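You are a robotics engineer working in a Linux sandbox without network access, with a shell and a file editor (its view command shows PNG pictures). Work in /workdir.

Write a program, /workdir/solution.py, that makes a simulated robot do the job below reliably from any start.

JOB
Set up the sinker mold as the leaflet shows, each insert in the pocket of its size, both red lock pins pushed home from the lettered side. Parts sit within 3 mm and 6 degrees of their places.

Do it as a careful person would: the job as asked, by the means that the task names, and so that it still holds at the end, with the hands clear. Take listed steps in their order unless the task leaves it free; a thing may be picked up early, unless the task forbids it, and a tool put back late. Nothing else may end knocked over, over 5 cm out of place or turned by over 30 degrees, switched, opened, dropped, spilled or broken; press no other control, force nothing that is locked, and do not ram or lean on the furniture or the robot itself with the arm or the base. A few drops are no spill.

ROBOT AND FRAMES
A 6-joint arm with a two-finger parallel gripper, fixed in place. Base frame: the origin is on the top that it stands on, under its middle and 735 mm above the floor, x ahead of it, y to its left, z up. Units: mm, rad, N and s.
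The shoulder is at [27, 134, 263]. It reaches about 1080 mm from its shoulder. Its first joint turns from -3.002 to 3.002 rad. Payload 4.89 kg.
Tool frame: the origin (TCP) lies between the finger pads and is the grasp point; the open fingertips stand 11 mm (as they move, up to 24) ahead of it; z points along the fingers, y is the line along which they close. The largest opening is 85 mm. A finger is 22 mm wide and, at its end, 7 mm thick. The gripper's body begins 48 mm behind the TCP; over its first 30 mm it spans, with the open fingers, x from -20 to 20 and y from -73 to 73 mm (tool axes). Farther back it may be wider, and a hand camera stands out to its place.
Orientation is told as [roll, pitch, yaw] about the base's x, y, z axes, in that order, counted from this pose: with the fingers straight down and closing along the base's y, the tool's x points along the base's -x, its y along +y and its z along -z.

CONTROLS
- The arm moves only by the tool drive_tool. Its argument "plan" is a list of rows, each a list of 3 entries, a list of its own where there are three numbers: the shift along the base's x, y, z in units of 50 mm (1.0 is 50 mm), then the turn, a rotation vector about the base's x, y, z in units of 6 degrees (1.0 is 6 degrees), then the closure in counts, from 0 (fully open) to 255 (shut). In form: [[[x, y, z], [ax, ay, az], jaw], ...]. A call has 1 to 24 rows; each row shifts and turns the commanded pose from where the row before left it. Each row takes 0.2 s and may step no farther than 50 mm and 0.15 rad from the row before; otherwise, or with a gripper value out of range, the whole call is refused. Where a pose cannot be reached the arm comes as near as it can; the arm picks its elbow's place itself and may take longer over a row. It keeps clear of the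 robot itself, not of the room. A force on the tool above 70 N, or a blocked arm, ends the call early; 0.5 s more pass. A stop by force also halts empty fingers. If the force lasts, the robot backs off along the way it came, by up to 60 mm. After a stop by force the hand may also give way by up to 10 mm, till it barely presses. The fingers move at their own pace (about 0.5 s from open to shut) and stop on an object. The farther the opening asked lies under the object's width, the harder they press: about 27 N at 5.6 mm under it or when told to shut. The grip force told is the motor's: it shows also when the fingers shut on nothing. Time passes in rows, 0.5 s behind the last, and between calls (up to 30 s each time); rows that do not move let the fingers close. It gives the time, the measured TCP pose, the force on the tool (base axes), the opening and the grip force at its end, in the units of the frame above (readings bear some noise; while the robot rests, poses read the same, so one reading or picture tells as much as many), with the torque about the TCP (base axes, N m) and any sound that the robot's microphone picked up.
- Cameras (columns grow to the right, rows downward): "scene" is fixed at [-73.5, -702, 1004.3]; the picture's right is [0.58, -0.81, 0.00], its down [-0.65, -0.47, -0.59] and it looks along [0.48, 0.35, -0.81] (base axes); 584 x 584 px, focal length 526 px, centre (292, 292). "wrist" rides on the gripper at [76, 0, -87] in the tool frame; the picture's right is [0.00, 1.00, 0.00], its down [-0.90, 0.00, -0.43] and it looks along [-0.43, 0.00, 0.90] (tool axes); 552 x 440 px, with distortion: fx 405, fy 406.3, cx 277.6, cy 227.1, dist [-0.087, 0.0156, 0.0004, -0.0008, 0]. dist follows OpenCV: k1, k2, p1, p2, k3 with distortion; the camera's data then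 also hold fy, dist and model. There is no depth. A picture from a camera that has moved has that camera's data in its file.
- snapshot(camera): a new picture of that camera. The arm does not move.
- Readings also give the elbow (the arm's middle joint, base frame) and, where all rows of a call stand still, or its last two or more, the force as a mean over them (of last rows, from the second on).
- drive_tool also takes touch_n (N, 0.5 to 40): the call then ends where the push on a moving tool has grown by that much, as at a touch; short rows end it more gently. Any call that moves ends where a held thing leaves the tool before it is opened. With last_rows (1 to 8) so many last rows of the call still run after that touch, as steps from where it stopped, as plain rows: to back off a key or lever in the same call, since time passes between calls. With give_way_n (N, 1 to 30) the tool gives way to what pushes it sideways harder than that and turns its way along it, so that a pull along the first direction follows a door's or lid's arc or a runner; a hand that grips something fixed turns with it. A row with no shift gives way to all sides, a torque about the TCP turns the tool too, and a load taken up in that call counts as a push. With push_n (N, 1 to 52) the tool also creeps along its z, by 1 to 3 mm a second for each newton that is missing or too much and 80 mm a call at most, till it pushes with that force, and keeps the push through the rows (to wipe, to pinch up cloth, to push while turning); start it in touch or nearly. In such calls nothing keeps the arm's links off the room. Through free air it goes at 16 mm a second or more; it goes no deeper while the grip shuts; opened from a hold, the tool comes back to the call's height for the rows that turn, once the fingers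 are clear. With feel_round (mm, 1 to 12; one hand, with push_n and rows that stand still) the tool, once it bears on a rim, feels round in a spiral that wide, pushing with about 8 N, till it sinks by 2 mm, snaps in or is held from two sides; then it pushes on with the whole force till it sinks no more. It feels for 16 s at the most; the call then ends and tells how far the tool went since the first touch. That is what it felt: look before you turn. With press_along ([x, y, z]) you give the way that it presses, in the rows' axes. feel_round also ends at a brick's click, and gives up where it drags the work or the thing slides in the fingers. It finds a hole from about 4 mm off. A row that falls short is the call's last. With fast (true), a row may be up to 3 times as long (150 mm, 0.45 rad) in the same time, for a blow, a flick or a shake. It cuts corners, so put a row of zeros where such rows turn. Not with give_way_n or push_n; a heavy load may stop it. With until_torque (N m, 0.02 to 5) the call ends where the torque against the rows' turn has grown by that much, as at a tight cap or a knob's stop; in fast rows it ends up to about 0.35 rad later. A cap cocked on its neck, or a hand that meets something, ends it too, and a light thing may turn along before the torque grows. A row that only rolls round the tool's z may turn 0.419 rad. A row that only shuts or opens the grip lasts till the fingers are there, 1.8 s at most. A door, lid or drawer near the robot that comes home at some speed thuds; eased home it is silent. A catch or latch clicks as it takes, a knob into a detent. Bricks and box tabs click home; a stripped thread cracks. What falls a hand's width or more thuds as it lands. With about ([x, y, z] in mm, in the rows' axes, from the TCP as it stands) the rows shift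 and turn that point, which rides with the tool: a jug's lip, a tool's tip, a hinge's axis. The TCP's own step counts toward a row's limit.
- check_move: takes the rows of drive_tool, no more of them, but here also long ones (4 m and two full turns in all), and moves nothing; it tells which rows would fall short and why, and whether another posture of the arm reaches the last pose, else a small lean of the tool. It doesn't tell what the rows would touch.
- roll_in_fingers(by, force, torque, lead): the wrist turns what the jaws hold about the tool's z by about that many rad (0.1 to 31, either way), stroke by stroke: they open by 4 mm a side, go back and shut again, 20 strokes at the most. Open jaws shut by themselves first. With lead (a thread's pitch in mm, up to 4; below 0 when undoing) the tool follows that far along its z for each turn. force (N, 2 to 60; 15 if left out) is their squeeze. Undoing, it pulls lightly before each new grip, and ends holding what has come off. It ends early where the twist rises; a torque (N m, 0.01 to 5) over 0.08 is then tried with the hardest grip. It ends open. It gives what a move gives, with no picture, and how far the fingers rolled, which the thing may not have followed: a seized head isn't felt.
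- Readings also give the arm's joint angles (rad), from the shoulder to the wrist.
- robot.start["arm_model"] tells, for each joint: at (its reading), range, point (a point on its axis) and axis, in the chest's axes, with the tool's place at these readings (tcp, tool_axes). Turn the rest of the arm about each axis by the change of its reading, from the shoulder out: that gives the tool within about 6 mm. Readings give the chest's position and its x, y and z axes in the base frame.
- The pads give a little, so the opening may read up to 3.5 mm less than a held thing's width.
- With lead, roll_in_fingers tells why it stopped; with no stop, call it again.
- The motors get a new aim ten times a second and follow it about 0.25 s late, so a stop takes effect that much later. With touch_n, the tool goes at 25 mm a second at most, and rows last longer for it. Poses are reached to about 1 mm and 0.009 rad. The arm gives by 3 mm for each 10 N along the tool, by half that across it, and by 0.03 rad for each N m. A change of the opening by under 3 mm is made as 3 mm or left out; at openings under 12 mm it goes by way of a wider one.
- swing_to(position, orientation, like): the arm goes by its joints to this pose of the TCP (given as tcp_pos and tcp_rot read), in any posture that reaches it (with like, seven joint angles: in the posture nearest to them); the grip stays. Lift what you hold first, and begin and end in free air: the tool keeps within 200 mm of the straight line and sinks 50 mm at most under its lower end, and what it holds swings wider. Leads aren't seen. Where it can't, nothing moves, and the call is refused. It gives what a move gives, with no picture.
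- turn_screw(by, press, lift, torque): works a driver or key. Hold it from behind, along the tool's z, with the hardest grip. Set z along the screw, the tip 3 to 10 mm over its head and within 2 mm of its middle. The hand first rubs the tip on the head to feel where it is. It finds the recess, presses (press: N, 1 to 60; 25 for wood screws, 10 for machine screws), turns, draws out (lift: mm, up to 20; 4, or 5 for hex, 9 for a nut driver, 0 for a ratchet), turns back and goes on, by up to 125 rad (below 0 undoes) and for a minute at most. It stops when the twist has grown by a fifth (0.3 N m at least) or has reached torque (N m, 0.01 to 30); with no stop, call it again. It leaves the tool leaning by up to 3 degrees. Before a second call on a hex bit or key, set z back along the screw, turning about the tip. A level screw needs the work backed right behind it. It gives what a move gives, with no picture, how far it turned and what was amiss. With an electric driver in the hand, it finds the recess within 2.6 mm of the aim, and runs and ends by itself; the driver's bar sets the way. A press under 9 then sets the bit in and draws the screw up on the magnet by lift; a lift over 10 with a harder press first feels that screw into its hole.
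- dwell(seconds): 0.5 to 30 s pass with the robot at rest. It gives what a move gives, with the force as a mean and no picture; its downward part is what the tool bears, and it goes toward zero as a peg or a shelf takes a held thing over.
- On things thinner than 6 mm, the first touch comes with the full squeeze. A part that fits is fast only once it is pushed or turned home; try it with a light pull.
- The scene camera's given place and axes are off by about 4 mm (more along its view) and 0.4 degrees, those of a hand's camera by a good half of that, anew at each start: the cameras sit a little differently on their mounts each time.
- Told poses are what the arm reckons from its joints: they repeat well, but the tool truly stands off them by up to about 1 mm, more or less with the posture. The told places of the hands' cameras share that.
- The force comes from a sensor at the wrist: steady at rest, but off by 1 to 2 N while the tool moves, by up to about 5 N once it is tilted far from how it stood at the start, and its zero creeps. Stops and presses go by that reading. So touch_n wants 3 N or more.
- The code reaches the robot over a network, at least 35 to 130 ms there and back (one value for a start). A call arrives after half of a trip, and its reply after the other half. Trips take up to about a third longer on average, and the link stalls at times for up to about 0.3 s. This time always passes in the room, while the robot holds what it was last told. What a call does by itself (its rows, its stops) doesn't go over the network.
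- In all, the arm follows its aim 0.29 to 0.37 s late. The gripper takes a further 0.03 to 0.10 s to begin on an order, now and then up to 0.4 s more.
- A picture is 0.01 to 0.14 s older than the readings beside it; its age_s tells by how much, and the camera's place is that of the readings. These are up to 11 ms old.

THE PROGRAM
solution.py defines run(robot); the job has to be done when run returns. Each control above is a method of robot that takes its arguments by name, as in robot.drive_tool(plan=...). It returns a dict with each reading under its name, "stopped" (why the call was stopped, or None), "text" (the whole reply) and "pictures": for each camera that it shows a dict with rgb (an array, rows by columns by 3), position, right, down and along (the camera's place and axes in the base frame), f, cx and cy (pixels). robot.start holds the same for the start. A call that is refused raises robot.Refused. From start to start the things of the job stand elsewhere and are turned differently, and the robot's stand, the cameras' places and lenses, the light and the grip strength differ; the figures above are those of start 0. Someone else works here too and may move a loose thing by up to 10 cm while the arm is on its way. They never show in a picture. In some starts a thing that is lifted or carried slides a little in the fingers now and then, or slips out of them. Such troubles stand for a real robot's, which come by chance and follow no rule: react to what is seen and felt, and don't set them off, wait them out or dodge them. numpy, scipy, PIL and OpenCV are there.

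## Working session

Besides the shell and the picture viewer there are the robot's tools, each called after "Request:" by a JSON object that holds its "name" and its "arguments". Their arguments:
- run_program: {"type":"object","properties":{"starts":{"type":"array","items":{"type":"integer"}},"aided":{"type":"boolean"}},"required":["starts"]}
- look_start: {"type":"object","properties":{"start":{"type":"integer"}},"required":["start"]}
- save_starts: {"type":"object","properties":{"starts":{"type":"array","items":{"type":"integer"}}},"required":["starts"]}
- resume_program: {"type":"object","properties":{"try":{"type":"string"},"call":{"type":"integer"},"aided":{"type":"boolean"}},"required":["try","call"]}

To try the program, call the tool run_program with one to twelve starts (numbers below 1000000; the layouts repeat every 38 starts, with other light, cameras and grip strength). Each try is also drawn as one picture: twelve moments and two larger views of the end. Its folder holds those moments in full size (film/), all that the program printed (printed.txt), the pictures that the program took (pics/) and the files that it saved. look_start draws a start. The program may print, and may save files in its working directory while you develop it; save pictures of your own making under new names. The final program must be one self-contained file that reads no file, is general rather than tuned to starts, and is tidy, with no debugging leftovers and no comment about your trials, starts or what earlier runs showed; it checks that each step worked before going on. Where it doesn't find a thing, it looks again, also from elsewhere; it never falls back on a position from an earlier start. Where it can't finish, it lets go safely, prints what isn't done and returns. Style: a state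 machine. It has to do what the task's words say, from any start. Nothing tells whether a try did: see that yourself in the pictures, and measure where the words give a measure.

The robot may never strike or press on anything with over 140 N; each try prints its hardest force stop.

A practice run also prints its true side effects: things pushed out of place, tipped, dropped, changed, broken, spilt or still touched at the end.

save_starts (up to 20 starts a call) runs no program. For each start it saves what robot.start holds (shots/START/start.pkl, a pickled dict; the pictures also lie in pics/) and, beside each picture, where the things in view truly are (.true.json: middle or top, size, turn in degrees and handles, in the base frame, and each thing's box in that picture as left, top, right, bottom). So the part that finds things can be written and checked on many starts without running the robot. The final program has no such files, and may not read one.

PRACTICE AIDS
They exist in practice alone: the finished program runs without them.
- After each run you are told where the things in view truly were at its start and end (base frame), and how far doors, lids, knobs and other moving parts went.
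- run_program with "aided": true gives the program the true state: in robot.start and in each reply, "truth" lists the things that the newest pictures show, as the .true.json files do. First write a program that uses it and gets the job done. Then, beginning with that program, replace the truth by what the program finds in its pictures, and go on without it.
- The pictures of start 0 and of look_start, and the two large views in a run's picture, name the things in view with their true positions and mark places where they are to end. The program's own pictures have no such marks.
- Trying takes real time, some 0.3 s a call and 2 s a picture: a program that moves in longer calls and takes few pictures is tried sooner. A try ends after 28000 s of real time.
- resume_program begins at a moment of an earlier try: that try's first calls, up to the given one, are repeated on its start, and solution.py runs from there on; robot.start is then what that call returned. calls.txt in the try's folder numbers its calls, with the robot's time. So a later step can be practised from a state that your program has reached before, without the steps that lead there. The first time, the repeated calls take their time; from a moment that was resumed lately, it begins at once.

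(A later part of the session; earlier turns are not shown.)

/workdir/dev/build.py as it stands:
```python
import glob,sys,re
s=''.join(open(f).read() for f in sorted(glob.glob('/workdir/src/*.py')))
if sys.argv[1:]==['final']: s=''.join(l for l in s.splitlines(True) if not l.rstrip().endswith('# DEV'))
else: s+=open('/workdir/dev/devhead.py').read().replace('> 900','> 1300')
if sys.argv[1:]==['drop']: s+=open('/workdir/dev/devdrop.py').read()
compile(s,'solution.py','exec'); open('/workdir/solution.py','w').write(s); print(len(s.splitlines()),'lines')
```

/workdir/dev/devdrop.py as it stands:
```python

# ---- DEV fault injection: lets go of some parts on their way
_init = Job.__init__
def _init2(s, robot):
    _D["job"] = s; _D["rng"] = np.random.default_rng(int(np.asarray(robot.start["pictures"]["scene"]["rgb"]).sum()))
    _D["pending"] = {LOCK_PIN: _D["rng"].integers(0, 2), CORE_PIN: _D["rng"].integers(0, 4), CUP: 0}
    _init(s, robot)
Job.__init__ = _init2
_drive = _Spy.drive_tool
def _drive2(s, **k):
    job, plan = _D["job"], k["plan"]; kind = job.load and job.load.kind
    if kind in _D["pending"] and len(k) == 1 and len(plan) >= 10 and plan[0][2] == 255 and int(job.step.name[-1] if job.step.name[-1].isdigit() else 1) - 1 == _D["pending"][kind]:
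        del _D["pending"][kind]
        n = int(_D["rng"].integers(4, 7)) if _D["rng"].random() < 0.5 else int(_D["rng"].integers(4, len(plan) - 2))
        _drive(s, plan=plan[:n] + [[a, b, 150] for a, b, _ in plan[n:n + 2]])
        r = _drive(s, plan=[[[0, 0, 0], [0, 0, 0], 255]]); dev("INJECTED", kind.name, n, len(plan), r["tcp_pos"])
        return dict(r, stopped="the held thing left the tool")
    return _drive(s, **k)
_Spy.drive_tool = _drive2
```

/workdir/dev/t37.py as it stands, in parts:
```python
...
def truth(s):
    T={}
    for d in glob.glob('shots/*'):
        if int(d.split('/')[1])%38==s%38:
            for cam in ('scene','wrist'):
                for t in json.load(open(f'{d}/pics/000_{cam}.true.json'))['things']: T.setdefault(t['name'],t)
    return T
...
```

Request:
{"name": "run_program", "arguments": {"starts": [1003,2040,2049,2009,2051,2016,1013,1014,1015,1016,1017,1018]}}

```text
start 1003: the program ran to its end; ended at 438 s after 232 calls; force stops 0; side effects: none; picture: runs/031_start1003/film.png
truly, at the start (base frame, mm): quarter ounce insert middle [591.0, -375.0, 30.0], turned -151.0 degrees; half ounce insert middle [313.0, -362.0, 30.0], turned 36.0 degrees; one ounce insert middle [473.0, -435.0, 18.0], turned 145.0 degrees; two ounce insert middle [403.0, -428.0, 18.0], turned -89.0 degrees; sprue plate middle [485.0, -177.0, 28.0], turned 0.0 degrees; lock pin middle [295.0, -185.0, 27.0], turned 0.0 degrees; lock pin middle [695.0, -185.0, 27.0], turned 0.0 degrees; core pin middle [675.0, -336.0, 45.0], turned 0.0 degrees; core pin middle [729.0, -337.0, 45.0], turned 0.0 degrees; core pin middle [675.0, -276.0, 45.0], turned 0.0 degrees; core pin middle [730.0, -276.0, 45.0], turned 0.0 degrees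; pouring cup middle [256.0, -420.0, 15.0], turned -4.0 degrees; mold leaflet middle [474.0, 28.0, 133.0], turned -1.0 degrees
truly, at the end (base frame, mm): sprue plate middle [496.0, -296.0, 66.0], turned 0.0 degrees; lock pin middle [401.0, -308.0, 75.0], turned 0.0 degrees; lock pin middle [589.0, -308.0, 75.0], turned 0.0 degrees; core pin middle [476.0, -296.0, 65.0], turned -15.0 degrees; core pin middle [556.0, -296.0, 65.0], turned 164.0 degrees; core pin middle [436.0, -297.0, 65.0], turned 76.0 degrees; core pin middle [515.0, -296.0, 65.0], turned -26.0 degrees; pouring cup middle [496.0, -297.0, 77.0], turned 107.0 degrees; mold leaflet middle [475.0, 27.0, 133.0], turned -1.0 degrees
The mold is set up.

start 2040: the program ran to its end; ended at 1229 s after 679 calls; force stops 0; side effects: none; picture: runs/031_start2040/film.png
truly, at the start (base frame, mm): quarter ounce insert middle [580.0, -420.0, 30.0], turned 93.0 degrees; half ounce insert middle [353.0, -176.0, 30.0], turned 91.0 degrees; one ounce insert middle [263.0, -346.0, 30.0], turned -21.0 degrees; two ounce insert middle [642.0, -497.0, 16.0], turned 4.0 degrees; sprue plate middle [485.0, -227.0, 28.0], turned 0.0 degrees; lock pin middle [295.0, -235.0, 27.0], turned 0.0 degrees; lock pin middle [695.0, -235.0, 27.0], turned 0.0 degrees; core pin middle [675.0, -386.0, 45.0], turned 0.0 degrees; core pin middle [729.0, -387.0, 45.0], turned 0.0 degrees; core pin middle [675.0, -326.0, 45.0], turned 0.0 degrees; core pin middle [730.0, -326.0, 45.0], turned 0.0 degrees; pouring cup middle [143.0, -315.0, 15.0], turned 37.0 degrees; mold leaflet middle [485.0, -37.0, 133.0], turned 0.0 degrees
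truly, at the end (base frame, mm): sprue plate middle [497.0, -347.0, 66.0], turned 0.0 degrees; lock pin middle [403.0, -359.0, 75.0], turned -179.0 degrees; lock pin middle [591.0, -359.0, 75.0], turned 0.0 degrees; core pin middle [477.0, -346.0, 65.0], turned -16.0 degrees; core pin middle [558.0, -346.0, 65.0], turned 165.0 degrees; core pin middle [437.0, -347.0, 65.0], turned 75.0 degrees; core pin middle [518.0, -347.0, 65.0], turned -16.0 degrees; pouring cup middle [369.0, -422.0, 27.0], turned 71.0 degrees; mold leaflet middle [484.0, -36.0, 133.0], turned 0.0 degrees
The 2 oz insert has shifted in the fingers.
The lock pin has shifted in the fingers.
Not done (no headway in align): pouring cup.

start 2049: the program ran to its end; ended at 556 s after 281 calls; force stops 0; side effects: none; picture: runs/031_start2049/film.png
truly, at the start (base frame, mm): quarter ounce insert middle [431.0, -285.0, 30.0], turned 117.0 degrees; half ounce insert middle [411.0, -485.0, 12.0], turned 178.0 degrees; one ounce insert middle [334.0, -481.0, 18.0], turned 123.0 degrees; two ounce insert middle [570.0, -411.0, 30.0], turned -24.0 degrees; sprue plate middle [485.0, -227.0, 28.0], turned 0.0 degrees; lock pin middle [295.0, -235.0, 27.0], turned 0.0 degrees; lock pin middle [695.0, -235.0, 27.0], turned 0.0 degrees; core pin middle [675.0, -386.0, 45.0], turned 0.0 degrees; core pin middle [729.0, -387.0, 45.0], turned 0.0 degrees; core pin middle [675.0, -326.0, 45.0], turned 0.0 degrees; core pin middle [730.0, -326.0, 45.0], turned 0.0 degrees; pouring cup middle [247.0, -385.0, 27.0], turned -70.0 degrees; mold leaflet middle [483.0, -32.0, 133.0], turned 4.0 degrees; mold parts board middle [495.0, -312.0, 21.0], turned 0.0 degrees; mold block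 middle [495.0, -347.0, 50.0], turned 0.0 degrees
truly, at the end (base frame, mm): sprue plate middle [495.0, -347.0, 66.0], turned 0.0 degrees; lock pin middle [401.0, -359.0, 75.0], turned 1.0 degrees; lock pin middle [589.0, -358.0, 75.0], turned 0.0 degrees; core pin middle [474.0, -347.0, 65.0], turned -15.0 degrees; core pin middle [555.0, -347.0, 65.0], turned 149.0 degrees; core pin middle [435.0, -347.0, 65.0], turned 76.0 degrees; core pin middle [514.0, -347.0, 65.0], turned -15.0 degrees; pouring cup middle [495.0, -347.0, 77.0], turned -37.0 degrees; mold leaflet middle [479.0, -35.0, 133.0], turned 4.0 degrees
The 1/2 oz insert slipped out of the fingers.
The 1 oz insert slipped out of the fingers.
The mold is set up.

start 2009: the program ran to its end; ended at 468 s after 237 calls; force stops 0; side effects: none; picture: runs/031_start2009/film.png
truly, at the start (base frame, mm): quarter ounce insert middle [368.0, -199.0, 30.0], turned -144.0 degrees; half ounce insert middle [336.0, -102.0, 30.0], turned 160.0 degrees; one ounce insert middle [397.0, -149.0, 30.0], turned 16.0 degrees; two ounce insert middle [277.0, -189.0, 18.0], turned 1.0 degrees; sprue plate middle [397.0, 147.0, 28.0], turned 45.0 degrees; lock pin middle [268.0, 8.0, 27.0], turned 45.0 degrees; lock pin middle [551.0, 290.0, 27.0], turned 45.0 degrees; core pin middle [644.0, 169.0, 45.0], turned 45.0 degrees; core pin middle [683.0, 207.0, 45.0], turned 45.0 degrees; core pin middle [602.0, 212.0, 45.0], turned 45.0 degrees; core pin middle [641.0, 251.0, 45.0], turned 45.0 degrees; pouring cup middle [298.0, -45.0, 27.0], turned 25.0 degrees; mold leaflet middle [291.0, 301.0, 133.0], turned 42.0 degrees; mold parts board middle [465.0, 94.0, 21.0], turned 45.0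 degrees; mold block middle [489.0, 69.0, 50.0], turned 45.0 degrees; orange cloth middle [762.0, 447.0, 22.0], its own corners [[774.0, 354.0, 13.0], [783.0, 434.0, 1.0], [867.0, 460.0, 20.0], [653.0, 467.0, 1.0]], 25% lying open
truly, at the end (base frame, mm): sprue plate middle [488.0, 69.0, 66.0], turned 45.0 degrees; lock pin middle [430.0, -5.0, 75.0], turned 45.0 degrees; lock pin middle [563.0, 128.0, 75.0], turned 45.0 degrees; core pin middle [474.0, 55.0, 65.0], turned 30.0 degrees; core pin middle [530.0, 112.0, 65.0], turned -150.0 degrees; core pin middle [445.0, 27.0, 65.0], turned 105.0 degrees; core pin middle [502.0, 83.0, 65.0], turned 16.0 degrees; pouring cup middle [488.0, 70.0, 77.0], turned 70.0 degrees; mold leaflet middle [293.0, 303.0, 133.0], turned 43.0 degrees
The mold is set up.

start 2051: the program ran to its end; ended at 515 s after 280 calls; force stops 0; side effects: none; picture: runs/031_start2051/film.png
truly, at the start (base frame, mm): quarter ounce insert middle [377.0, -280.0, 30.0], turned 89.0 degrees; half ounce insert middle [290.0, -469.0, 18.0], turned -5.0 degrees; one ounce insert middle [376.0, -418.0, 30.0], turned -4.0 degrees; two ounce insert middle [280.0, -417.0, 30.0], turned -178.0 degrees; sprue plate middle [435.0, -227.0, 28.0], turned 0.0 degrees; lock pin middle [245.0, -235.0, 27.0], turned 0.0 degrees; lock pin middle [645.0, -235.0, 27.0], turned 0.0 degrees; core pin middle [625.0, -386.0, 45.0], turned 0.0 degrees; core pin middle [679.0, -387.0, 45.0], turned 0.0 degrees; core pin middle [625.0, -326.0, 45.0], turned 0.0 degrees; core pin middle [680.0, -326.0, 45.0], turned 0.0 degrees; pouring cup middle [139.0, -338.0, 15.0], turned -59.0 degrees; mold block middle [445.0, -347.0,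 50.0], turned 0.0 degrees; mold parts board middle [445.0, -312.0, 21.0], turned 0.0 degrees; mold leaflet middle [466.0, -27.0, 133.0], turned 1.0 degrees
truly, at the end (base frame, mm): sprue plate middle [444.0, -346.0, 66.0], turned 0.0 degrees; lock pin middle [350.0, -358.0, 75.0], turned -1.0 degrees; lock pin middle [538.0, -358.0, 75.0], turned -1.0 degrees; core pin middle [424.0, -347.0, 65.0], turned -15.0 degrees; core pin middle [504.0, -346.0, 65.0], turned 164.0 degrees; core pin middle [384.0, -346.0, 65.0], turned 76.0 degrees; core pin middle [464.0, -346.0, 65.0], turned -15.0 degrees; pouring cup middle [444.0, -346.0, 77.0], turned -29.0 degrees; mold leaflet middle [464.0, -29.0, 133.0], turned 1.0 degrees
The mold is set up.

start 2016: the program ran to its end; ended at 587 s after 280 calls; force stops 0; side effects: none; picture: runs/031_start2016/film.png
truly, at the start (base frame, mm): quarter ounce insert middle [206.0, -482.0, 18.0], turned -112.0 degrees; half ounce insert middle [463.0, -406.0, 30.0], turned -8.0 degrees; one ounce insert middle [126.0, -393.0, 14.0], turned -86.0 degrees; two ounce insert middle [364.0, -475.0, 18.0], turned 103.0 degrees; sprue plate middle [435.0, -227.0, 28.0], turned 0.0 degrees; lock pin middle [245.0, -235.0, 27.0], turned 0.0 degrees; lock pin middle [645.0, -235.0, 27.0], turned 0.0 degrees; core pin middle [625.0, -386.0, 45.0], turned 0.0 degrees; core pin middle [679.0, -387.0, 45.0], turned 0.0 degrees; core pin middle [625.0, -326.0, 45.0], turned 0.0 degrees; core pin middle [680.0, -326.0, 45.0], turned 0.0 degrees; pouring cup middle [305.0, -469.0, 15.0], turned -10.0 degrees; mold leaflet middle [430.0, -28.0, 133.0], turned 1.0 degrees; mold block middle [445.0, -347.0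, 50.0], turned 0.0 degrees; mold parts board middle [445.0, -312.0, 21.0], turned 0.0 degrees
truly, at the end (base frame, mm): sprue plate middle [444.0, -347.0, 66.0], turned 0.0 degrees; lock pin middle [350.0, -359.0, 75.0], turned -1.0 degrees; lock pin middle [538.0, -358.0, 75.0], turned -2.0 degrees; core pin middle [424.0, -347.0, 65.0], turned -15.0 degrees; core pin middle [504.0, -346.0, 65.0], turned 165.0 degrees; core pin middle [384.0, -347.0, 65.0], turned 75.0 degrees; core pin middle [464.0, -347.0, 65.0], turned -15.0 degrees; pouring cup middle [444.0, -347.0, 77.0], turned 96.0 degrees; mold leaflet middle [432.0, -32.0, 133.0], turned 0.0 degrees
The 1 oz insert slipped out of the fingers.
The mold is set up.

start 1013: the program ran to its end; ended at 502 s after 248 calls; force stops 0; side effects: none; picture: runs/031_start1013/film.png
truly, at the start (base frame, mm): quarter ounce insert middle [334.0, -255.0, 30.0], turned -173.0 degrees; half ounce insert middle [382.0, -99.0, 12.0], turned -178.0 degrees; one ounce insert middle [244.0, -424.0, 18.0], turned 120.0 degrees; two ounce insert middle [601.0, -399.0, 30.0], turned -45.0 degrees; sprue plate middle [485.0, -177.0, 28.0], turned 0.0 degrees; lock pin middle [295.0, -185.0, 27.0], turned 0.0 degrees; lock pin middle [695.0, -185.0, 27.0], turned 0.0 degrees; core pin middle [675.0, -336.0, 45.0], turned 0.0 degrees; core pin middle [729.0, -337.0, 45.0], turned 0.0 degrees; core pin middle [675.0, -276.0, 45.0], turned 0.0 degrees; core pin middle [730.0, -276.0, 45.0], turned 0.0 degrees; pouring cup middle [160.0, -217.0, 15.0], turned 64.0 degrees; mold leaflet middle [533.0, 21.0, 133.0], turned 2.0 degrees
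truly, at the end (base frame, mm): sprue plate middle [496.0, -297.0, 66.0], turned 0.0 degrees; lock pin middle [401.0, -309.0, 75.0], turned 0.0 degrees; lock pin middle [589.0, -308.0, 75.0], turned 0.0 degrees; core pin middle [475.0, -296.0, 65.0], turned -15.0 degrees; core pin middle [556.0, -297.0, 65.0], turned 164.0 degrees; core pin middle [435.0, -296.0, 65.0], turned 75.0 degrees; core pin middle [515.0, -296.0, 65.0], turned -15.0 degrees; pouring cup middle [495.0, -296.0, 77.0], turned 109.0 degrees; mold leaflet middle [533.0, 21.0, 133.0], turned 2.0 degrees
The mold is set up.

start 1014: the program ran to its end; ended at 469 s after 235 calls; force stops 0; side effects: none; picture: runs/031_start1014/film.png
truly, at the start (base frame, mm): quarter ounce insert middle [580.0, -420.0, 30.0], turned 93.0 degrees; half ounce insert middle [353.0, -176.0, 30.0], turned 91.0 degrees; one ounce insert middle [263.0, -346.0, 30.0], turned -21.0 degrees; two ounce insert middle [642.0, -497.0, 16.0], turned 4.0 degrees; sprue plate middle [485.0, -227.0, 28.0], turned 0.0 degrees; lock pin middle [295.0, -235.0, 27.0], turned 0.0 degrees; lock pin middle [695.0, -235.0, 27.0], turned 0.0 degrees; core pin middle [675.0, -386.0, 45.0], turned 0.0 degrees; core pin middle [729.0, -387.0, 45.0], turned 0.0 degrees; core pin middle [675.0, -326.0, 45.0], turned 0.0 degrees; core pin middle [730.0, -326.0, 45.0], turned 0.0 degrees; pouring cup middle [143.0, -315.0, 15.0], turned 37.0 degrees; mold block middle [495.0, -347.0, 50.0], turned 0.0 degrees; mold parts board middle [495.0, -312.0, 21.0], turned 0.0 degrees
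truly, at the end (base frame, mm): half ounce insert middle [475.0, -347.0, 42.0], turned 91.0 degrees; one ounce insert middle [515.0, -347.0, 42.0], turned 10.0 degrees; two ounce insert middle [555.0, -347.0, 42.0], turned 53.0 degrees; sprue plate middle [494.0, -346.0, 66.0], turned 0.0 degrees; lock pin middle [401.0, -358.0, 75.0], turned 0.0 degrees; lock pin middle [589.0, -358.0, 75.0], turned 0.0 degrees; core pin middle [474.0, -346.0, 65.0], turned -15.0 degrees; core pin middle [554.0, -347.0, 65.0], turned 165.0 degrees; core pin middle [434.0, -346.0, 65.0], turned 75.0 degrees; core pin middle [514.0, -347.0, 65.0], turned -15.0 degrees; pouring cup middle [494.0, -347.0, 77.0], turned 82.0 degrees; mold leaflet middle [483.0, -38.0, 133.0], turned 0.0 degrees
The mold is set up.

start 1015: the program ran to its end; ended at 499 s after 250 calls; force stops 0; side effects: none; picture: runs/031_start1015/film.png
truly, at the start (base frame, mm): quarter ounce insert middle [519.0, -385.0, 30.0], turned -56.0 degrees; half ounce insert middle [469.0, -366.0, 30.0], turned -178.0 degrees; one ounce insert middle [391.0, -380.0, 30.0], turned 53.0 degrees; two ounce insert middle [173.0, -362.0, 16.0], turned -89.0 degrees; sprue plate middle [485.0, -177.0, 28.0], turned 0.0 degrees; lock pin middle [295.0, -185.0, 27.0], turned 0.0 degrees; lock pin middle [695.0, -185.0, 27.0], turned 0.0 degrees; core pin middle [675.0, -336.0, 45.0], turned 0.0 degrees; core pin middle [729.0, -337.0, 45.0], turned 0.0 degrees; core pin middle [675.0, -276.0, 45.0], turned 0.0 degrees; core pin middle [730.0, -276.0, 45.0], turned 0.0 degrees; pouring cup middle [423.0, -234.0, 27.0], turned -148.0 degrees; mold leaflet middle [474.0, 24.0, 133.0], turned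 1.0 degrees; mold block middle [495.0, -297.0, 50.0], turned 0.0 degrees; mold parts board middle [495.0, -262.0, 21.0], turned 0.0 degrees
truly, at the end (base frame, mm): two ounce insert middle [555.0, -297.0, 42.0], turned 178.0 degrees; sprue plate middle [494.0, -297.0, 66.0], turned 0.0 degrees; lock pin middle [400.0, -308.0, 75.0], turned 0.0 degrees; lock pin middle [588.0, -309.0, 75.0], turned 0.0 degrees; core pin middle [474.0, -297.0, 65.0], turned -15.0 degrees; core pin middle [555.0, -296.0, 65.0], turned 164.0 degrees; core pin middle [434.0, -297.0, 65.0], turned 76.0 degrees; core pin middle [514.0, -296.0, 65.0], turned -15.0 degrees; pouring cup middle [494.0, -296.0, 77.0], turned 151.0 degrees; mold leaflet middle [474.0, 20.0, 133.0], turned 1.0 degrees
The mold is set up.

start 1016: the program ran to its end; ended at 712 s after 310 calls; force stops 0; side effects: none; picture: runs/031_start1016/film.png
truly, at the start (base frame, mm): quarter ounce insert middle [350.0, -285.0, 30.0], turned -148.0 degrees; half ounce insert middle [150.0, -399.0, 18.0], turned 68.0 degrees; one ounce insert middle [215.0, -447.0, 30.0], turned -175.0 degrees; two ounce insert middle [277.0, -430.0, 30.0], turned 21.0 degrees; sprue plate middle [435.0, -227.0, 28.0], turned 0.0 degrees; lock pin middle [245.0, -235.0, 27.0], turned 0.0 degrees; lock pin middle [645.0, -235.0, 27.0], turned 0.0 degrees; core pin middle [625.0, -386.0, 45.0], turned 0.0 degrees; core pin middle [679.0, -387.0, 45.0], turned 0.0 degrees; core pin middle [625.0, -326.0, 45.0], turned 0.0 degrees; core pin middle [680.0, -326.0, 45.0], turned 0.0 degrees; pouring cup middle [443.0, -132.0, 18.0], turned -87.0 degrees; mold leaflet middle [421.0, -22.0, 133.0],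 turned 0.0 degrees
truly, at the end (base frame, mm): 
Not done (no pouring cup is to be found that can be gripped): pouring cup.

start 1017: the program ran to its end; ended at 656 s after 313 calls; force stops 0; side effects: none; picture: runs/031_start1017/film.png
truly, at the start (base frame, mm): quarter ounce insert middle [530.0, -432.0, 10.0], turned 2.0 degrees; half ounce insert middle [337.0, -182.0, 30.0], turned -94.0 degrees; one ounce insert middle [304.0, -384.0, 30.0], turned 177.0 degrees; two ounce insert middle [440.0, -366.0, 30.0], turned 26.0 degrees; sprue plate middle [485.0, -177.0, 28.0], turned 0.0 degrees; lock pin middle [295.0, -185.0, 27.0], turned 0.0 degrees; lock pin middle [695.0, -185.0, 27.0], turned 0.0 degrees; core pin middle [675.0, -336.0, 45.0], turned 0.0 degrees; core pin middle [729.0, -337.0, 45.0], turned 0.0 degrees; core pin middle [675.0, -276.0, 45.0], turned 0.0 degrees; core pin middle [730.0, -276.0, 45.0], turned 0.0 degrees; pouring cup middle [180.0, -306.0, 11.0], turned 94.0 degrees; mold leaflet middle [477.0, 4.0, 133.0], turned 2.0 degrees
truly, at the end (base frame, mm): one ounce insert middle [515.0, -297.0, 42.0], turned -153.0 degrees; two ounce insert middle [555.0, -296.0, 42.0], turned -155.0 degrees; sprue plate middle [495.0, -296.0, 66.0], turned 0.0 degrees; lock pin middle [401.0, -308.0, 75.0], turned -1.0 degrees; lock pin middle [588.0, -307.0, 75.0], turned -1.0 degrees; core pin middle [474.0, -296.0, 65.0], turned -15.0 degrees; core pin middle [555.0, -295.0, 65.0], turned 163.0 degrees; core pin middle [435.0, -296.0, 65.0], turned 76.0 degrees; core pin middle [514.0, -296.0, 65.0], turned -15.0 degrees; pouring cup middle [495.0, -296.0, 77.0], turned 48.0 degrees; mold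 leaflet middle [479.0, 2.0, 133.0], turned 2.0 degrees
The mold is set up.

start 1018: the program ran to its end; ended at 533 s after 275 calls; force stops 0; side effects: none; picture: runs/031_start1018/film.png
truly, at the start (base frame, mm): quarter ounce insert middle [403.0, -433.0, 30.0], turned 175.0 degrees; half ounce insert middle [152.0, -276.0, 18.0], turned 33.0 degrees; one ounce insert middle [331.0, -471.0, 18.0], turned 48.0 degrees; two ounce insert middle [345.0, -415.0, 30.0], turned 144.0 degrees; sprue plate middle [435.0, -227.0, 28.0], turned 0.0 degrees; lock pin middle [245.0, -235.0, 27.0], turned 0.0 degrees; lock pin middle [645.0, -235.0, 27.0], turned 0.0 degrees; core pin middle [625.0, -386.0, 45.0], turned 0.0 degrees; core pin middle [679.0, -387.0, 45.0], turned 0.0 degrees; core pin middle [625.0, -326.0, 45.0], turned 0.0 degrees; core pin middle [680.0, -326.0, 45.0], turned 0.0 degrees; pouring cup middle [282.0, -220.0, 27.0], turned -147.0 degrees; mold leaflet middle [470.0, -38.0, 133.0], turned 3.0 degrees
truly, at the end (base frame, mm): sprue plate middle [446.0, -346.0, 66.0], turned 0.0 degrees; lock pin middle [352.0, -358.0, 75.0], turned 1.0 degrees; lock pin middle [539.0, -358.0, 75.0], turned 0.0 degrees; core pin middle [426.0, -346.0, 65.0], turned -15.0 degrees; core pin middle [506.0, -346.0, 65.0], turned 164.0 degrees; core pin middle [386.0, -346.0, 65.0], turned 76.0 degrees; core pin middle [466.0, -346.0, 65.0], turned -20.0 degrees; pouring cup middle [446.0, -346.0, 77.0], turned 158.0 degrees; mold leaflet middle [470.0, -41.0, 133.0], turned 3.0 degrees
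The 2 oz insert slipped out of the fingers.
The pouring cup slipped out of the fingers.
The mold is set up.
```

```bash
cd /workdir; cat > dev/last.py <<'E'
import sys,glob,os,cv2,numpy as np
run,a,b,step,n,sc=sys.argv[1],int(sys.argv[2]),int(sys.argv[3]),int(sys.argv[4]),int(sys.argv[5]),float(sys.argv[6])
P=[p for p in sorted(glob.glob(f'runs/{run}/pics/*wrist.png')) if a<=int(os.path.basename(p)[:3])<=b][::step]; ims=[]
for p in P:
    im=cv2.imread(p); im=np.clip(im*(120/np.median(im[...,1]))**.7,0,255).astype(np.uint8); im=cv2.resize(im,None,fx=sc,fy=sc,interpolation=cv2.INTER_AREA); cv2.putText(im,os.path.basename(p)[:3],(4,16),0,.6,(255,255,255),2); ims.append(im)
while len(ims)%n: ims.append(ims[0]*0)
cv2.imwrite(sys.argv[7] if len(sys.argv)>7 else 'view/a.png',np.vstack([np.hstack(ims[i:i+n]) for i in range(0,len(ims),n)]))
E
ls runs/031_start2040/pics | grep wrist.png | cut -c1-3 | tr '\n' ' '; echo; ls runs/031_start1016/pics | grep wrist.png | cut -c1-3 | tr '\n' ' '; python dev/last.py 031_start1016 215 270 1 5 0.6
```

```text
000 004 016 019 021 023 026 028 031 033 036 040 043 049 058 061 067 076 078 085 093 097 101 103 115 121 140 166 173 179 192 214 227 244 251 256 273 281 283 288 304 306 312 319 322 325 327 329 331 334 341 348 350 356 363 365 370 378 380 385 393 395 400 407 409 416 427 429 435 447 453 459 471 477 483 495 501 506 519 525 530 543 555 561 566 579 585 590 603 609 614 626 632 638 650 656 661 674 680 685 697 710 716 727 737 
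000 004 016 019 021 023 026 028 031 033 036 044 053 056 061 069 072 077 085 087 094 102 104 110 118 121 126 134 137 142 150 153 158 166 168 174 182 184 189 197 200 205 213 217 220 224 226 228 230 232 234 236 239 241 244 248 251 255 258 261 265 268 273 277 280 282 285 289 292 295 298 300 302 305 307 309 311 313 315 317 319 322 324 326 328 330 332 336 339 341 343 347 356 
```

View /workdir/view/a.png

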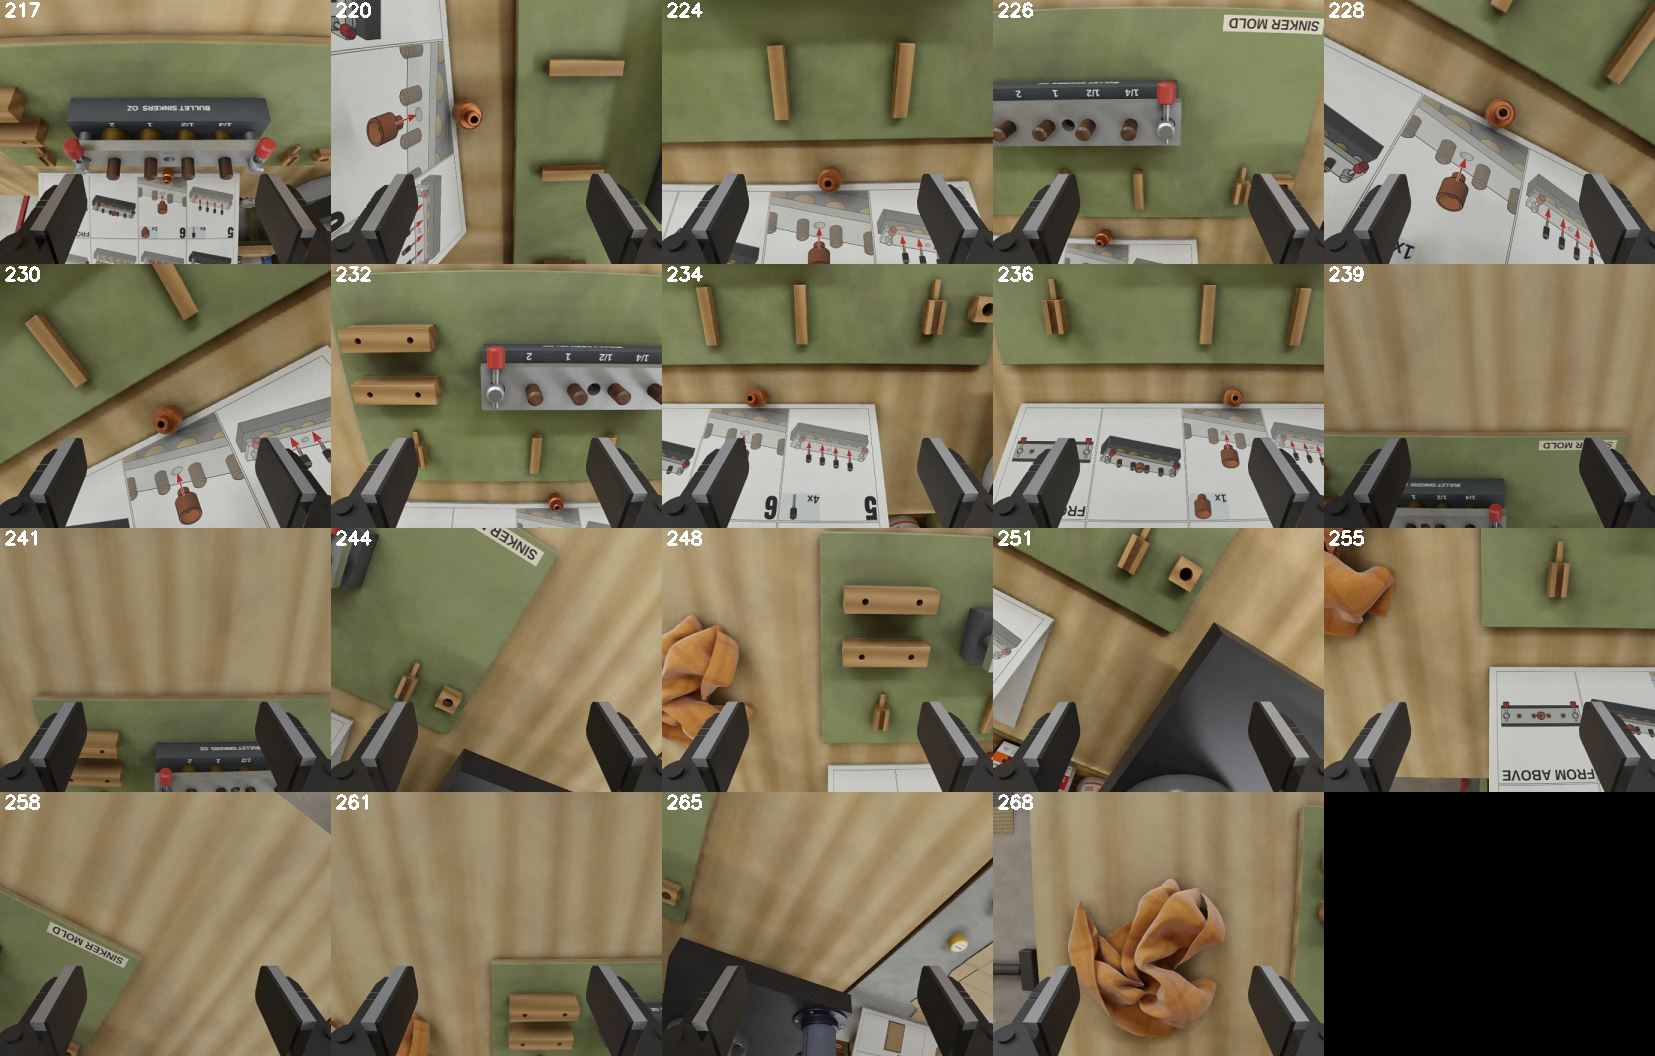

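```bash
cd /workdir; python dev/last.py 031_start2040 90 460 2 6 0.5; python - <<'E'
import sys; sys.path.insert(0,'dev')
from t37 import truth
print(truth(1016)['pouring cup'], truth(1016).get('mold leaflet'))
E
```

```text
{'name': 'pouring cup', 'centre': [443.0, -132.0, 18.0], 'size': [23.0, 22.0, 30.0], 'yaw': -87.0, 'tilt': 153, 'foot_top_z': [0.0, 37.0], 'box': [373, 298, 386, 312]} {'name': 'mold leaflet', 'centre': [421.0, -22.0, 133.0], 'size': [420.0, 193.0, 265.0], 'yaw': 0.0, 'tilt': 0, 'foot_top_z': [0.0, 265.0], 'box': [320, 147, 538, 357]}
```

View /workdir/view/a.png

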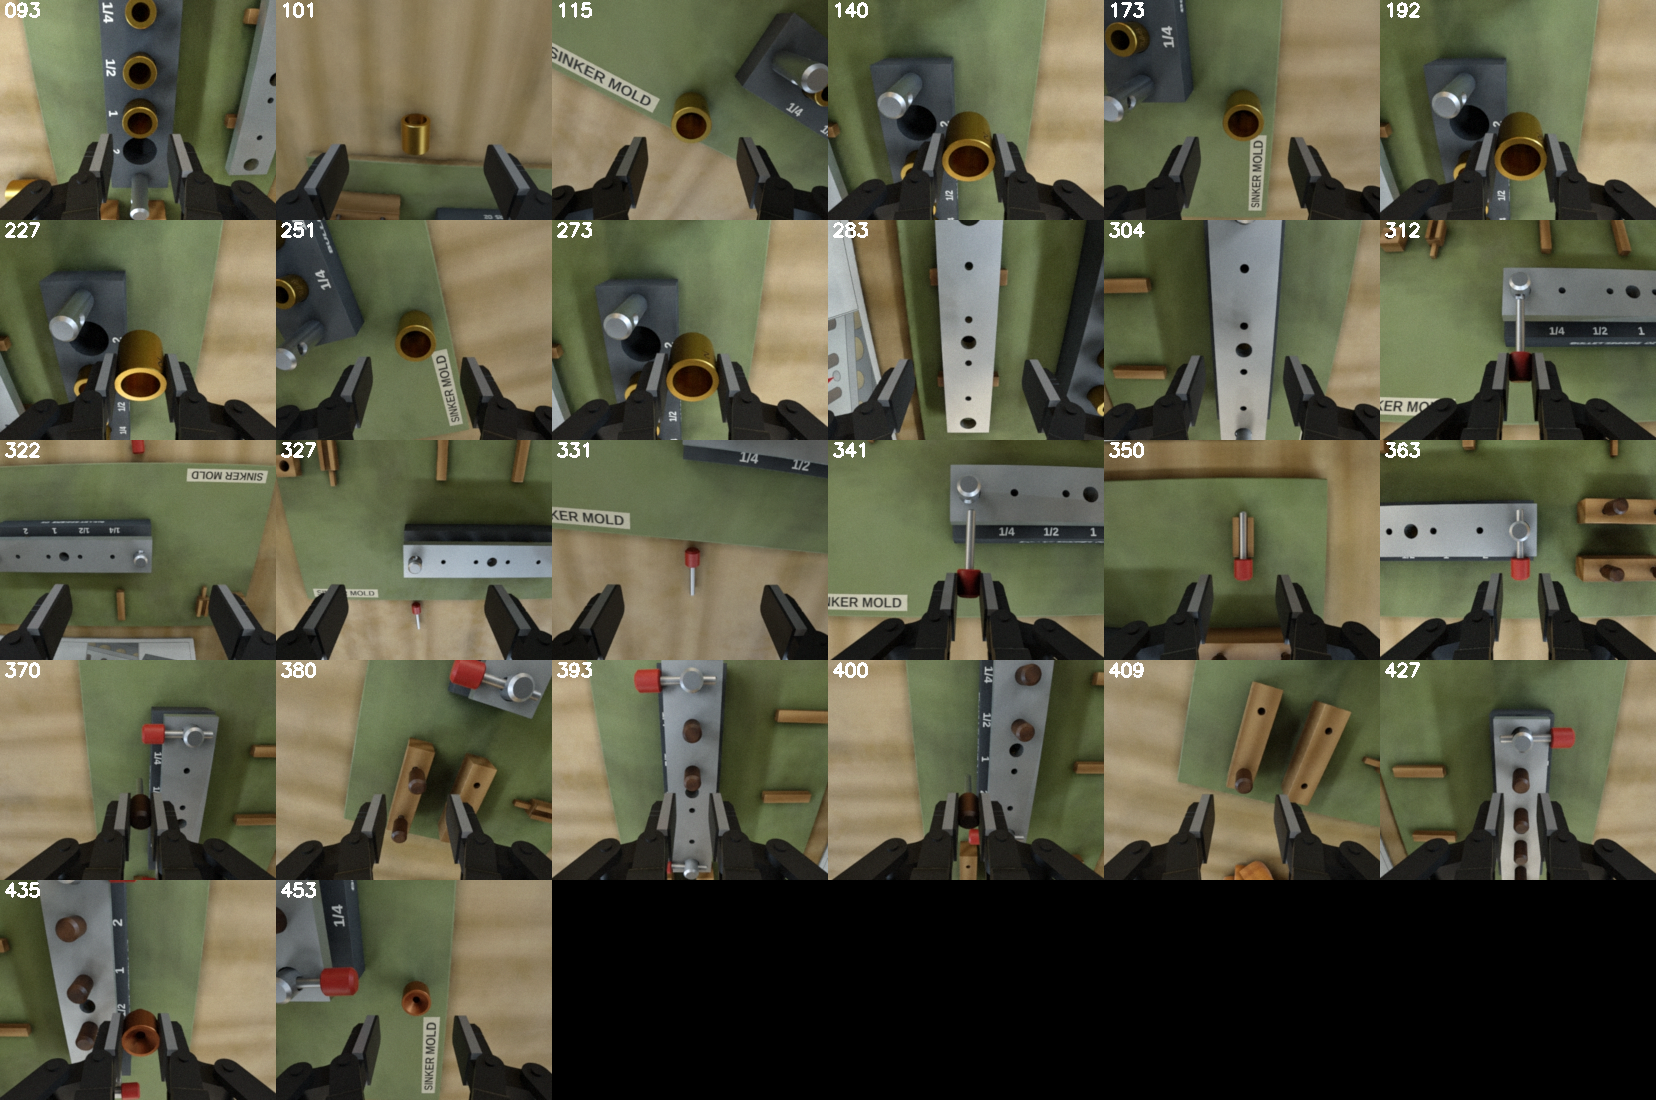

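```bash
cd /workdir; python dev/build.py; cat dev/log.sh; cat dev/sum.sh
```

```text
1788 lines
#!/bin/bash
# usage: log.sh run from to
grep -v "^\(tcp_\|ft_\|wrist_t\|finger_\|grasp_\|joint a\|elbow\)" runs/$1/log.txt | cut -c1-${W:-170} | awk -F'#' -v a=${2:-0} -v b=${3:-9999} '$1+0>=a && $1+0<=b' | grep -v " -- \(choose_part\|next_step\|take\|enter\|align\|check_seat\|approach\)"
#!/bin/bash
# usage: sum.sh runprefix : the unusual events of each try
for d in runs/$1_*; do echo "== $d $(tail -1 $d/log.txt) setdowns $(grep -c 'set down' $d/log.txt)"; grep -E "missed|DROP|BLOCK|early|press_home|find_mold|search_part|make_room|SOUND|give_up|STOP" $d/log.txt | grep -v "held thing left" | cut -c1-${W:-110} | head -${N:-12}; awk '/ entered /{for(i=1;i<=NF;i++) if ($i ~ /^\[/) {if ($(i-1)+0>=3) print; break}}' $d/log.txt | cut -c1-110 | head; done
```

Request:
{"name": "run_program", "arguments": {"starts": [2040,1016], "aided": true}}

```text
start 2040: the program ran to its end; ended at 881 s after 492 calls; force stops 0; side effects: none; picture: runs/032_start2040/film.png
truly, at the start (base frame, mm): quarter ounce insert middle [580.0, -420.0, 30.0], turned 93.0 degrees; half ounce insert middle [353.0, -176.0, 30.0], turned 91.0 degrees; one ounce insert middle [263.0, -346.0, 30.0], turned -21.0 degrees; two ounce insert middle [642.0, -497.0, 16.0], turned 4.0 degrees; sprue plate middle [485.0, -227.0, 28.0], turned 0.0 degrees; lock pin middle [295.0, -235.0, 27.0], turned 0.0 degrees; lock pin middle [695.0, -235.0, 27.0], turned 0.0 degrees; core pin middle [675.0, -386.0, 45.0], turned 0.0 degrees; core pin middle [729.0, -387.0, 45.0], turned 0.0 degrees; core pin middle [675.0, -326.0, 45.0], turned 0.0 degrees; core pin middle [730.0, -326.0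, 45.0], turned 0.0 degrees; pouring cup middle [143.0, -315.0, 15.0], turned 37.0 degrees; mold leaflet middle [485.0, -37.0, 133.0], turned 0.0 degrees
truly, at the end (base frame, mm): sprue plate middle [496.0, -347.0, 66.0], turned 0.0 degrees; lock pin middle [402.0, -359.0, 75.0], turned 1.0 degrees; lock pin middle [590.0, -358.0, 75.0], turned 0.0 degrees; core pin middle [476.0, -347.0, 65.0], turned -15.0 degrees; core pin middle [557.0, -346.0, 65.0], turned 164.0 degrees; core pin middle [437.0, -347.0, 65.0], turned 76.0 degrees; core pin middle [517.0, -347.0, 65.0], turned -15.0 degrees; pouring cup middle [497.0, -347.0, 77.0], turned 71.0 degrees; mold leaflet middle [485.0, -36.0, 133.0], turned 0.0 degrees
The mold is set up.

start 1016: the program ran to its end; ended at 503 s after 253 calls; force stops 0; side effects: none; picture: runs/032_start1016/film.png
truly, at the start (base frame, mm): quarter ounce insert middle [350.0, -285.0, 30.0], turned -148.0 degrees; half ounce insert middle [150.0, -399.0, 18.0], turned 68.0 degrees; one ounce insert middle [215.0, -447.0, 30.0], turned -175.0 degrees; two ounce insert middle [277.0, -430.0, 30.0], turned 21.0 degrees; sprue plate middle [435.0, -227.0, 28.0], turned 0.0 degrees; lock pin middle [245.0, -235.0, 27.0], turned 0.0 degrees; lock pin middle [645.0, -235.0, 27.0], turned 0.0 degrees; core pin middle [625.0, -386.0, 45.0], turned 0.0 degrees; core pin middle [679.0, -387.0, 45.0], turned 0.0 degrees; core pin middle [625.0, -326.0, 45.0], turned 0.0 degrees; core pin middle [680.0, -326.0, 45.0], turned 0.0 degrees; pouring cup middle [443.0, -132.0, 18.0], turned -87.0 degrees; mold leaflet middle [421.0, -22.0, 133.0], turned 0.0 degrees
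truly, at the end (base frame, mm): sprue plate middle [445.0, -347.0, 66.0], turned 0.0 degrees; lock pin middle [352.0, -359.0, 75.0], turned 2.0 degrees; lock pin middle [539.0, -358.0, 75.0], turned 1.0 degrees; core pin middle [425.0, -347.0, 65.0], turned -14.0 degrees; core pin middle [506.0, -346.0, 65.0], turned 165.0 degrees; core pin middle [385.0, -347.0, 65.0], turned 76.0 degrees; core pin middle [465.0, -347.0, 65.0], turned -15.0 degrees; pouring cup middle [446.0, -347.0, 77.0], turned 47.0 degrees; mold leaflet middle [419.0, -22.0, 133.0], turned 0.0 degrees
The mold is set up.
```

```bash
cd /workdir; bash dev/sum.sh 032; W=160 bash dev/log.sh 032_start2040 0 330 | grep -v stock | head -170
```

```text
== runs/032_start1016 503#253 end; cpu 65.07 setdowns 2
== runs/032_start2040 880#492 end; cpu 87.56 setdowns 9
220#106 entered 2 oz insert 16.10 [-0.34  0.19 15.9 ]
477#244 entered pouring cup 10.40 [ 0.41 -0.22 10.17]
496#256 entered pouring cup 10.90 [-0.12  1.06 10.79]
533#280 entered pouring cup 9.80 [-0.17 -0.4  10.11]
552#292 entered pouring cup 10.50 [ 0.09  0.96 10.75]
590#316 entered pouring cup 9.80 [-0.24  0.38  9.85]
628#340 entered pouring cup 10.00 [-0.04  0.02 10.02]
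666#364 entered pouring cup 10.60 [ 0.19 -0.31 10.28]
704#388 entered pouring cup 9.70 [-0.07 -0.28 10.24]
741#412 entered pouring cup 10.10 [-0.36 -0.41 10.2 ]
0#0 -- find_board
0#1 -- measure_leaflet
6#3   leaflet leaflet [ 485.  -131.   130.1] tilt 0 yaw 0.2 1.00 T[  0.  -94.   -2.9] t0 (0.98 223)
6#3 -- slide_leaflet
17#8 leaflet load [ 2.1  0.  -3.4] 2.90
22#11 -- measure_leaflet
27#13   leaflet leaflet [ 505.2 -128.7  130.2] tilt 0 yaw -0.0 1.00 T[ -0.8 -93.7  -2.8] t0 (0.98 217)
27#13 -- survey
39#21   block mold block [ 495.9 -345.8   26.8] tilt 0 yaw -0.0 0.74 T[  0.9   1.2 -23.2] t0
50#27   block mold block [ 495.6 -346.9   26.7] tilt 0 yaw 0.1 1.00 T[  0.6   0.1 -23.3] t0 (0.84 1866) [-1.34  0.51 -2.18  0.18  0.15 -0.46 -0.05]
50#27   board board [ 495.5 -311.7    5.6] tilt 0 yaw -0.0 1.00 T[  0.5   0.3 -15.4] t0 (0.62 867)
50#27 target 1/4 oz insert
50#27 grip [ 581.03 -419.72   56.53] [-0.    0.01 -1.  ] [ 1. -0. -0.] 36 [ 0.    0.   44.52]
68#29   recognise 1/4 oz insert [ 580.6 -419.6   30. ] tilt 0 yaw 1.3 0.77 T[0.6 0.4 0. ] t0 (0.77 140)
73#32 held 20.00 [0.16 0.   0.47] [-0.21  0.32  0.54] [0. 0. 1.]
80#35   load 0.89 0.89 [-1.27  0.17 -0.16] [ 0.03 -0.32 -0.  ] T[ 0.4  0.1 -0.3] t0
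80#35 mold mold block 0.75 329 [0.01 0.2  0.11] -0.03
80#35 mold mold block 0.75 329 [0.   0.19 0.13] -0.03
90#39 push False 21.30 21.50 [-0.69 -0.2   2.15]
90#39 entered 1/4 oz insert 0.20 [-0.3  -0.15  0.39]
90#39 -- release
92#42 seated? 1/4 oz insert 0.68 89 [ 0.02  0.1  -0.76] 1.04
92#42 target 1/2 oz insert
92#42 grip [ 353.76 -175.09   55.32] [-0. -0. -1.] [-1.  0.  0.] 40 [ 0.    0.   44.32]
95#44   recognise 1/2 oz insert [ 353.7 -175.8   29. ] tilt 0 yaw -11.0 0.70 T[ 0.7  0.2 -1. ] t0 (0.70 161)
101#47 held 24.10 [-0.01  0.18 -0.31] [-0.58  0.9   0.91] [0. 0. 1.]
105#49   load 0.89 0.89 [-0.4   0.03 -0.18] [-0.02 -0.41  0.  ] T[ 1.   0.4 -1.5] t0
105#49 mold mold block 0.76 337 [-0.11  0.04  0.05] 0.04
105#49 mold mold block 0.76 337 [-0.11  0.04  0.07] 0.04
115#53 push False 22.40 21.50 [-0.96 -0.13  1.61]
115#53 entered 1/2 oz insert -0.90 [ 0.43  0.1  -0.83]
115#53 -- release
117#56 seated? 1/2 oz insert 0.82 105 [ 0.04  0.11 -1.07] 0.57
117#56 target 1 oz insert
117#56 grip [ 263.62 -345.7    56.06] [ 0. -0. -1.] [-0.87  0.5  -0.01] 44 [-0.   -0.   44.05]
120#58   recognise 1 oz insert [ 263.3 -345.8   30. ] tilt 0 yaw -2.1 0.87 T[0.3 0.2 0. ] t0 (0.87 182)
126#61 held 27.50 [0.15 0.2  0.45] [-0.33  0.51  0.97] [0. 0. 1.]
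130#63   load 0.88 0.88 [-0.71  0.02  0.2 ] [-0.1  -0.52  0.  ] T[ 1.   0.4 -0.7] t0
130#63 mold mold block 0.76 264 [-0.12 -0.12 -0.03] 0.05
130#63 mold mold block 0.76 264 [-0.12 -0.12 -0.04] 0.05
140#67 push False 21.70 21.50 [-0.25  0.04  1.69]
140#67 entered 1 oz insert -0.20 [ 0.28 -0.71 -0.33]
140#67 -- release
143#70 seated? 1 oz insert 0.79 122 [ 0.07 -0.38 -0.97] 1.05
143#70 target 2 oz insert
143#70 -- inspect
158#76   recognise 2 oz insert [ 642.1 -496.6   16. ] tilt 89 yaw 4.4 0.72 T[ 0.1  0.4 -0. ] t90 (0.69 205)
158#76 grip [ 642.87 -506.9    29.32] [-0.04  0.49 -0.87] [ 0.07 -0.87 -0.49] 48 [-18.08  -0.    25.71]
162#78   recognise 2 oz insert [ 642.  -496.9   15.9] tilt 90 yaw 4.0 0.73 T[-0.   0.1 -0.1] t90 (0.80 204)
170#81 held 31.60 [-0.03  0.2  -0.16] [-2.5   0.83  0.71] [0. 0. 1.]
170#81 -- set_down
182#85 set down [-0.4  -0.08  0.7 ]
184#87 target 2 oz insert
184#87 grip [ 369.46 -421.59   55.37] [ 0. -0. -1.] [-0.5   0.87 -0.  ] 48 [-0.   -0.   43.71]
188#89   recognise 2 oz insert [ 369.7 -421.8   29.7] tilt 0 yaw -49.3 0.81 T[ 0.7  0.2 -0.3] t0 (0.81 203)
193#91 held 31.60 [0.11 0.2  0.34] [-0.03  1.14  0.93] [0. 0. 1.]
198#93   load 0.92 0.92 [-0.83  0.04  0.06] [-0.07 -0.27 -0.  ] T[ 0.4  0.6 -1.3] t0
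198#93 mold mold block 0.68 306 [ 0.3  -0.26 -0.06] -0.06
198#93 mold mold block 0.68 306 [ 0.29 -0.25 -0.07] -0.06
206#97 push False 4.90 21.50 [ 0.85 -0.8  -0.41]
207#98 sideways [-0.29 -0.85  0.  ] [-0.06 -0.61  4.77]
210#99 wiggled 5.00 [-2.15  1.    4.19]
213#101 push False 5.80 21.50 [-1.25 -0.6   0.39]
214#102 sideways [-1.1  -0.48 -0.  ] [ 0.21 -0.12  5.07]
216#103 wiggled 5.60 [-2.25  0.    2.39]
219#105 push False 6.10 21.50 [0.55 0.6  0.69]
220#106 sideways [-0.95  0.11 -0.  ] [ 0.08 -0.24  5.47]
220#106 entered 2 oz insert 16.10 [-0.34  0.19 15.9 ]
224#109   load 0.92 0.92 [ 0.02  0.01 -0.27] [ 0.01  1.33 -0.  ] T[-0.6  0.6 -1.1] t2
224#109 mold mold block 0.69 298 [ 0.08  0.05 -0.  ] 0.03
224#109 mold mold block 0.69 298 [ 0.09  0.05 -0.01] 0.03
234#113 push False 22.30 21.50 [-0.88  0.24  0.14]
234#113 entered 2 oz insert -0.80 [-1.48 -0.35 -0.49]
234#113 -- release
237#116 seated? 2 oz insert 0.86 138 [-0.17  0.19 -0.93] 0.61
237#116 target sprue plate
237#116 grip [ 485.59 -226.45   38.92] [ 0.  0. -1.] [ 1. -0.  0.] 60 [-0.   -0.   16.73]
239#118   recognise sprue plate [ 485.9 -226.9   28.3] tilt 0 yaw 0.1 0.92 T[0.9 0.1 0.3] t0 (0.92 390)
245#121 held 44.10 [0.04 0.22 0.05] [-0.19  0.24  0.83] [0. 0. 1.]
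248#123   load 0.91 0.91 [-1.12 -0.06 -0.09] [ 0.   -0.19 -0.  ] T[0.4 0.3 0.6] t0
248#123 mold mold block 0.75 154 [-0.05  0.14 -0.  ] -0.03
248#123 mold mold block 0.74 155 [-0.07  0.15 -0.01] -0.04
256#127 push False 4.40 31.50 [-0.57 -0.07 -0.59]
257#128 sideways [-0.81 -0.01 -0.  ] [0.13 0.21 4.72]
260#129 wiggled 5.80 [ 0.13 -0.87 -0.29]
265#131 push False 30.30 31.50 [ 0.03 -0.87  0.41]
266#132 sideways [-0.03 -0.82  0.  ] [-0.33 -0.17 30.52]
268#133 wiggled 30.30 [0.13 0.03 3.41]
271#135 push False 30.30 31.50 [-0.27 -0.57  0.81]
272#136 sideways [-0.27 -0.35  0.  ] [ 0.07  0.52 30.52]
272#136 entered sprue plate 1.30 [ 0.16 -0.71  0.8 ]
272#136 -- release
276#139 seated? sprue plate 0.93 345 [ 0.88 -0.17  0.95] 0.14
276#139 target lock pin
276#139 grip [ 296.03 -267.96   39.92] [-0.    0.71 -0.71] [-0.    0.71  0.71] 32 [34.65  0.   54.23]
281#141   recognise lock pin [ 295.7 -234.6   26. ] tilt 90 yaw 0.0 0.78 T[ 0.7  0.4 -1. ] t0 (0.78 140)
287#144 held 15.90 [0.08 0.22 0.09] [-2.96  0.37  0.82] [0. 0. 1.]
290#146   load 0.58 0.58 [0.66 0.   0.11] [-0.   1.3  0. ] T[-0.1  0.5 -1.8] t1
290#146 mold sprue plate 0.90 269 [ 0.42 -0.6  -0.  ] 0.24
290#146 mold mold block 0.72 168 [-0.04  0.02  0.  ] 0.12
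300#150 push False 30.60 29.50 [ 0.62 -0.27 -1.38]
300#150 entered lock pin 1 -1.10 [ 0.28  0.1  -1.3 ]
300#150 -- release
303#153 mold sprue plate 0.76 279 [ 0.44 -0.06  0.09] -0.42
303#153 mold mold block 0.54 127 [-0.02 -0.26  0.08] -0.32
303#153 seated? lock pin 1 0.72 113 [0.   0.13 0.27] 0.55
303#153 target lock pin
303#153 grip [ 695.71 -266.95   40.62] [-0.    0.34 -0.94] [-0.    0.94  0.34] 32 [53.4  -0.   33.87]
306#155   recognise lock pin [ 695.7 -234.7   27. ] tilt 90 yaw 0.0 0.69 T[0.7 0.3 0. ] t0 (0.69 148)
312#158 held 15.90 [ 0.24  0.22 -0.4 ] [-2.23 -0.32  0.28] [0. 0. 1.]
316#160   load 0.82 0.82 [0.02 0.   0.08] [-0.   0.4  0. ] T[ 0.2  0.3 -0.8] t1
316#160 mold sprue plate 0.91 253 [ 0.54 -0.04 -0.  ] -0.14
316#160 mold mold block 0.64 160 [-0.06  0.49 -0.  ] -0.06
326#164 push False 30.00 29.50 [-0.39 -1.37 -0.58]
326#164 entered lock pin 2 -0.50 [-0.15  0.36 -0.37]
326#164 -- release
328#167 mold sprue plate 0.84 281 [ 0.88 -0.3   0.04] 0.41
328#167 mold mold block 0.80 269 [ 0.2  -0.64  0.01] 0.31
328#167 seated? lock pin 2 0.60 123 [ 0.04  0.4  -0.07] 0.58
328#167 target core pin
328#167 grip [ 676.28 -325.53   78.81] [ 0.   -0.01 -1.  ] [-0.26  0.97 -0.01] 29.80 [ 0.   -0.   63.18]
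```

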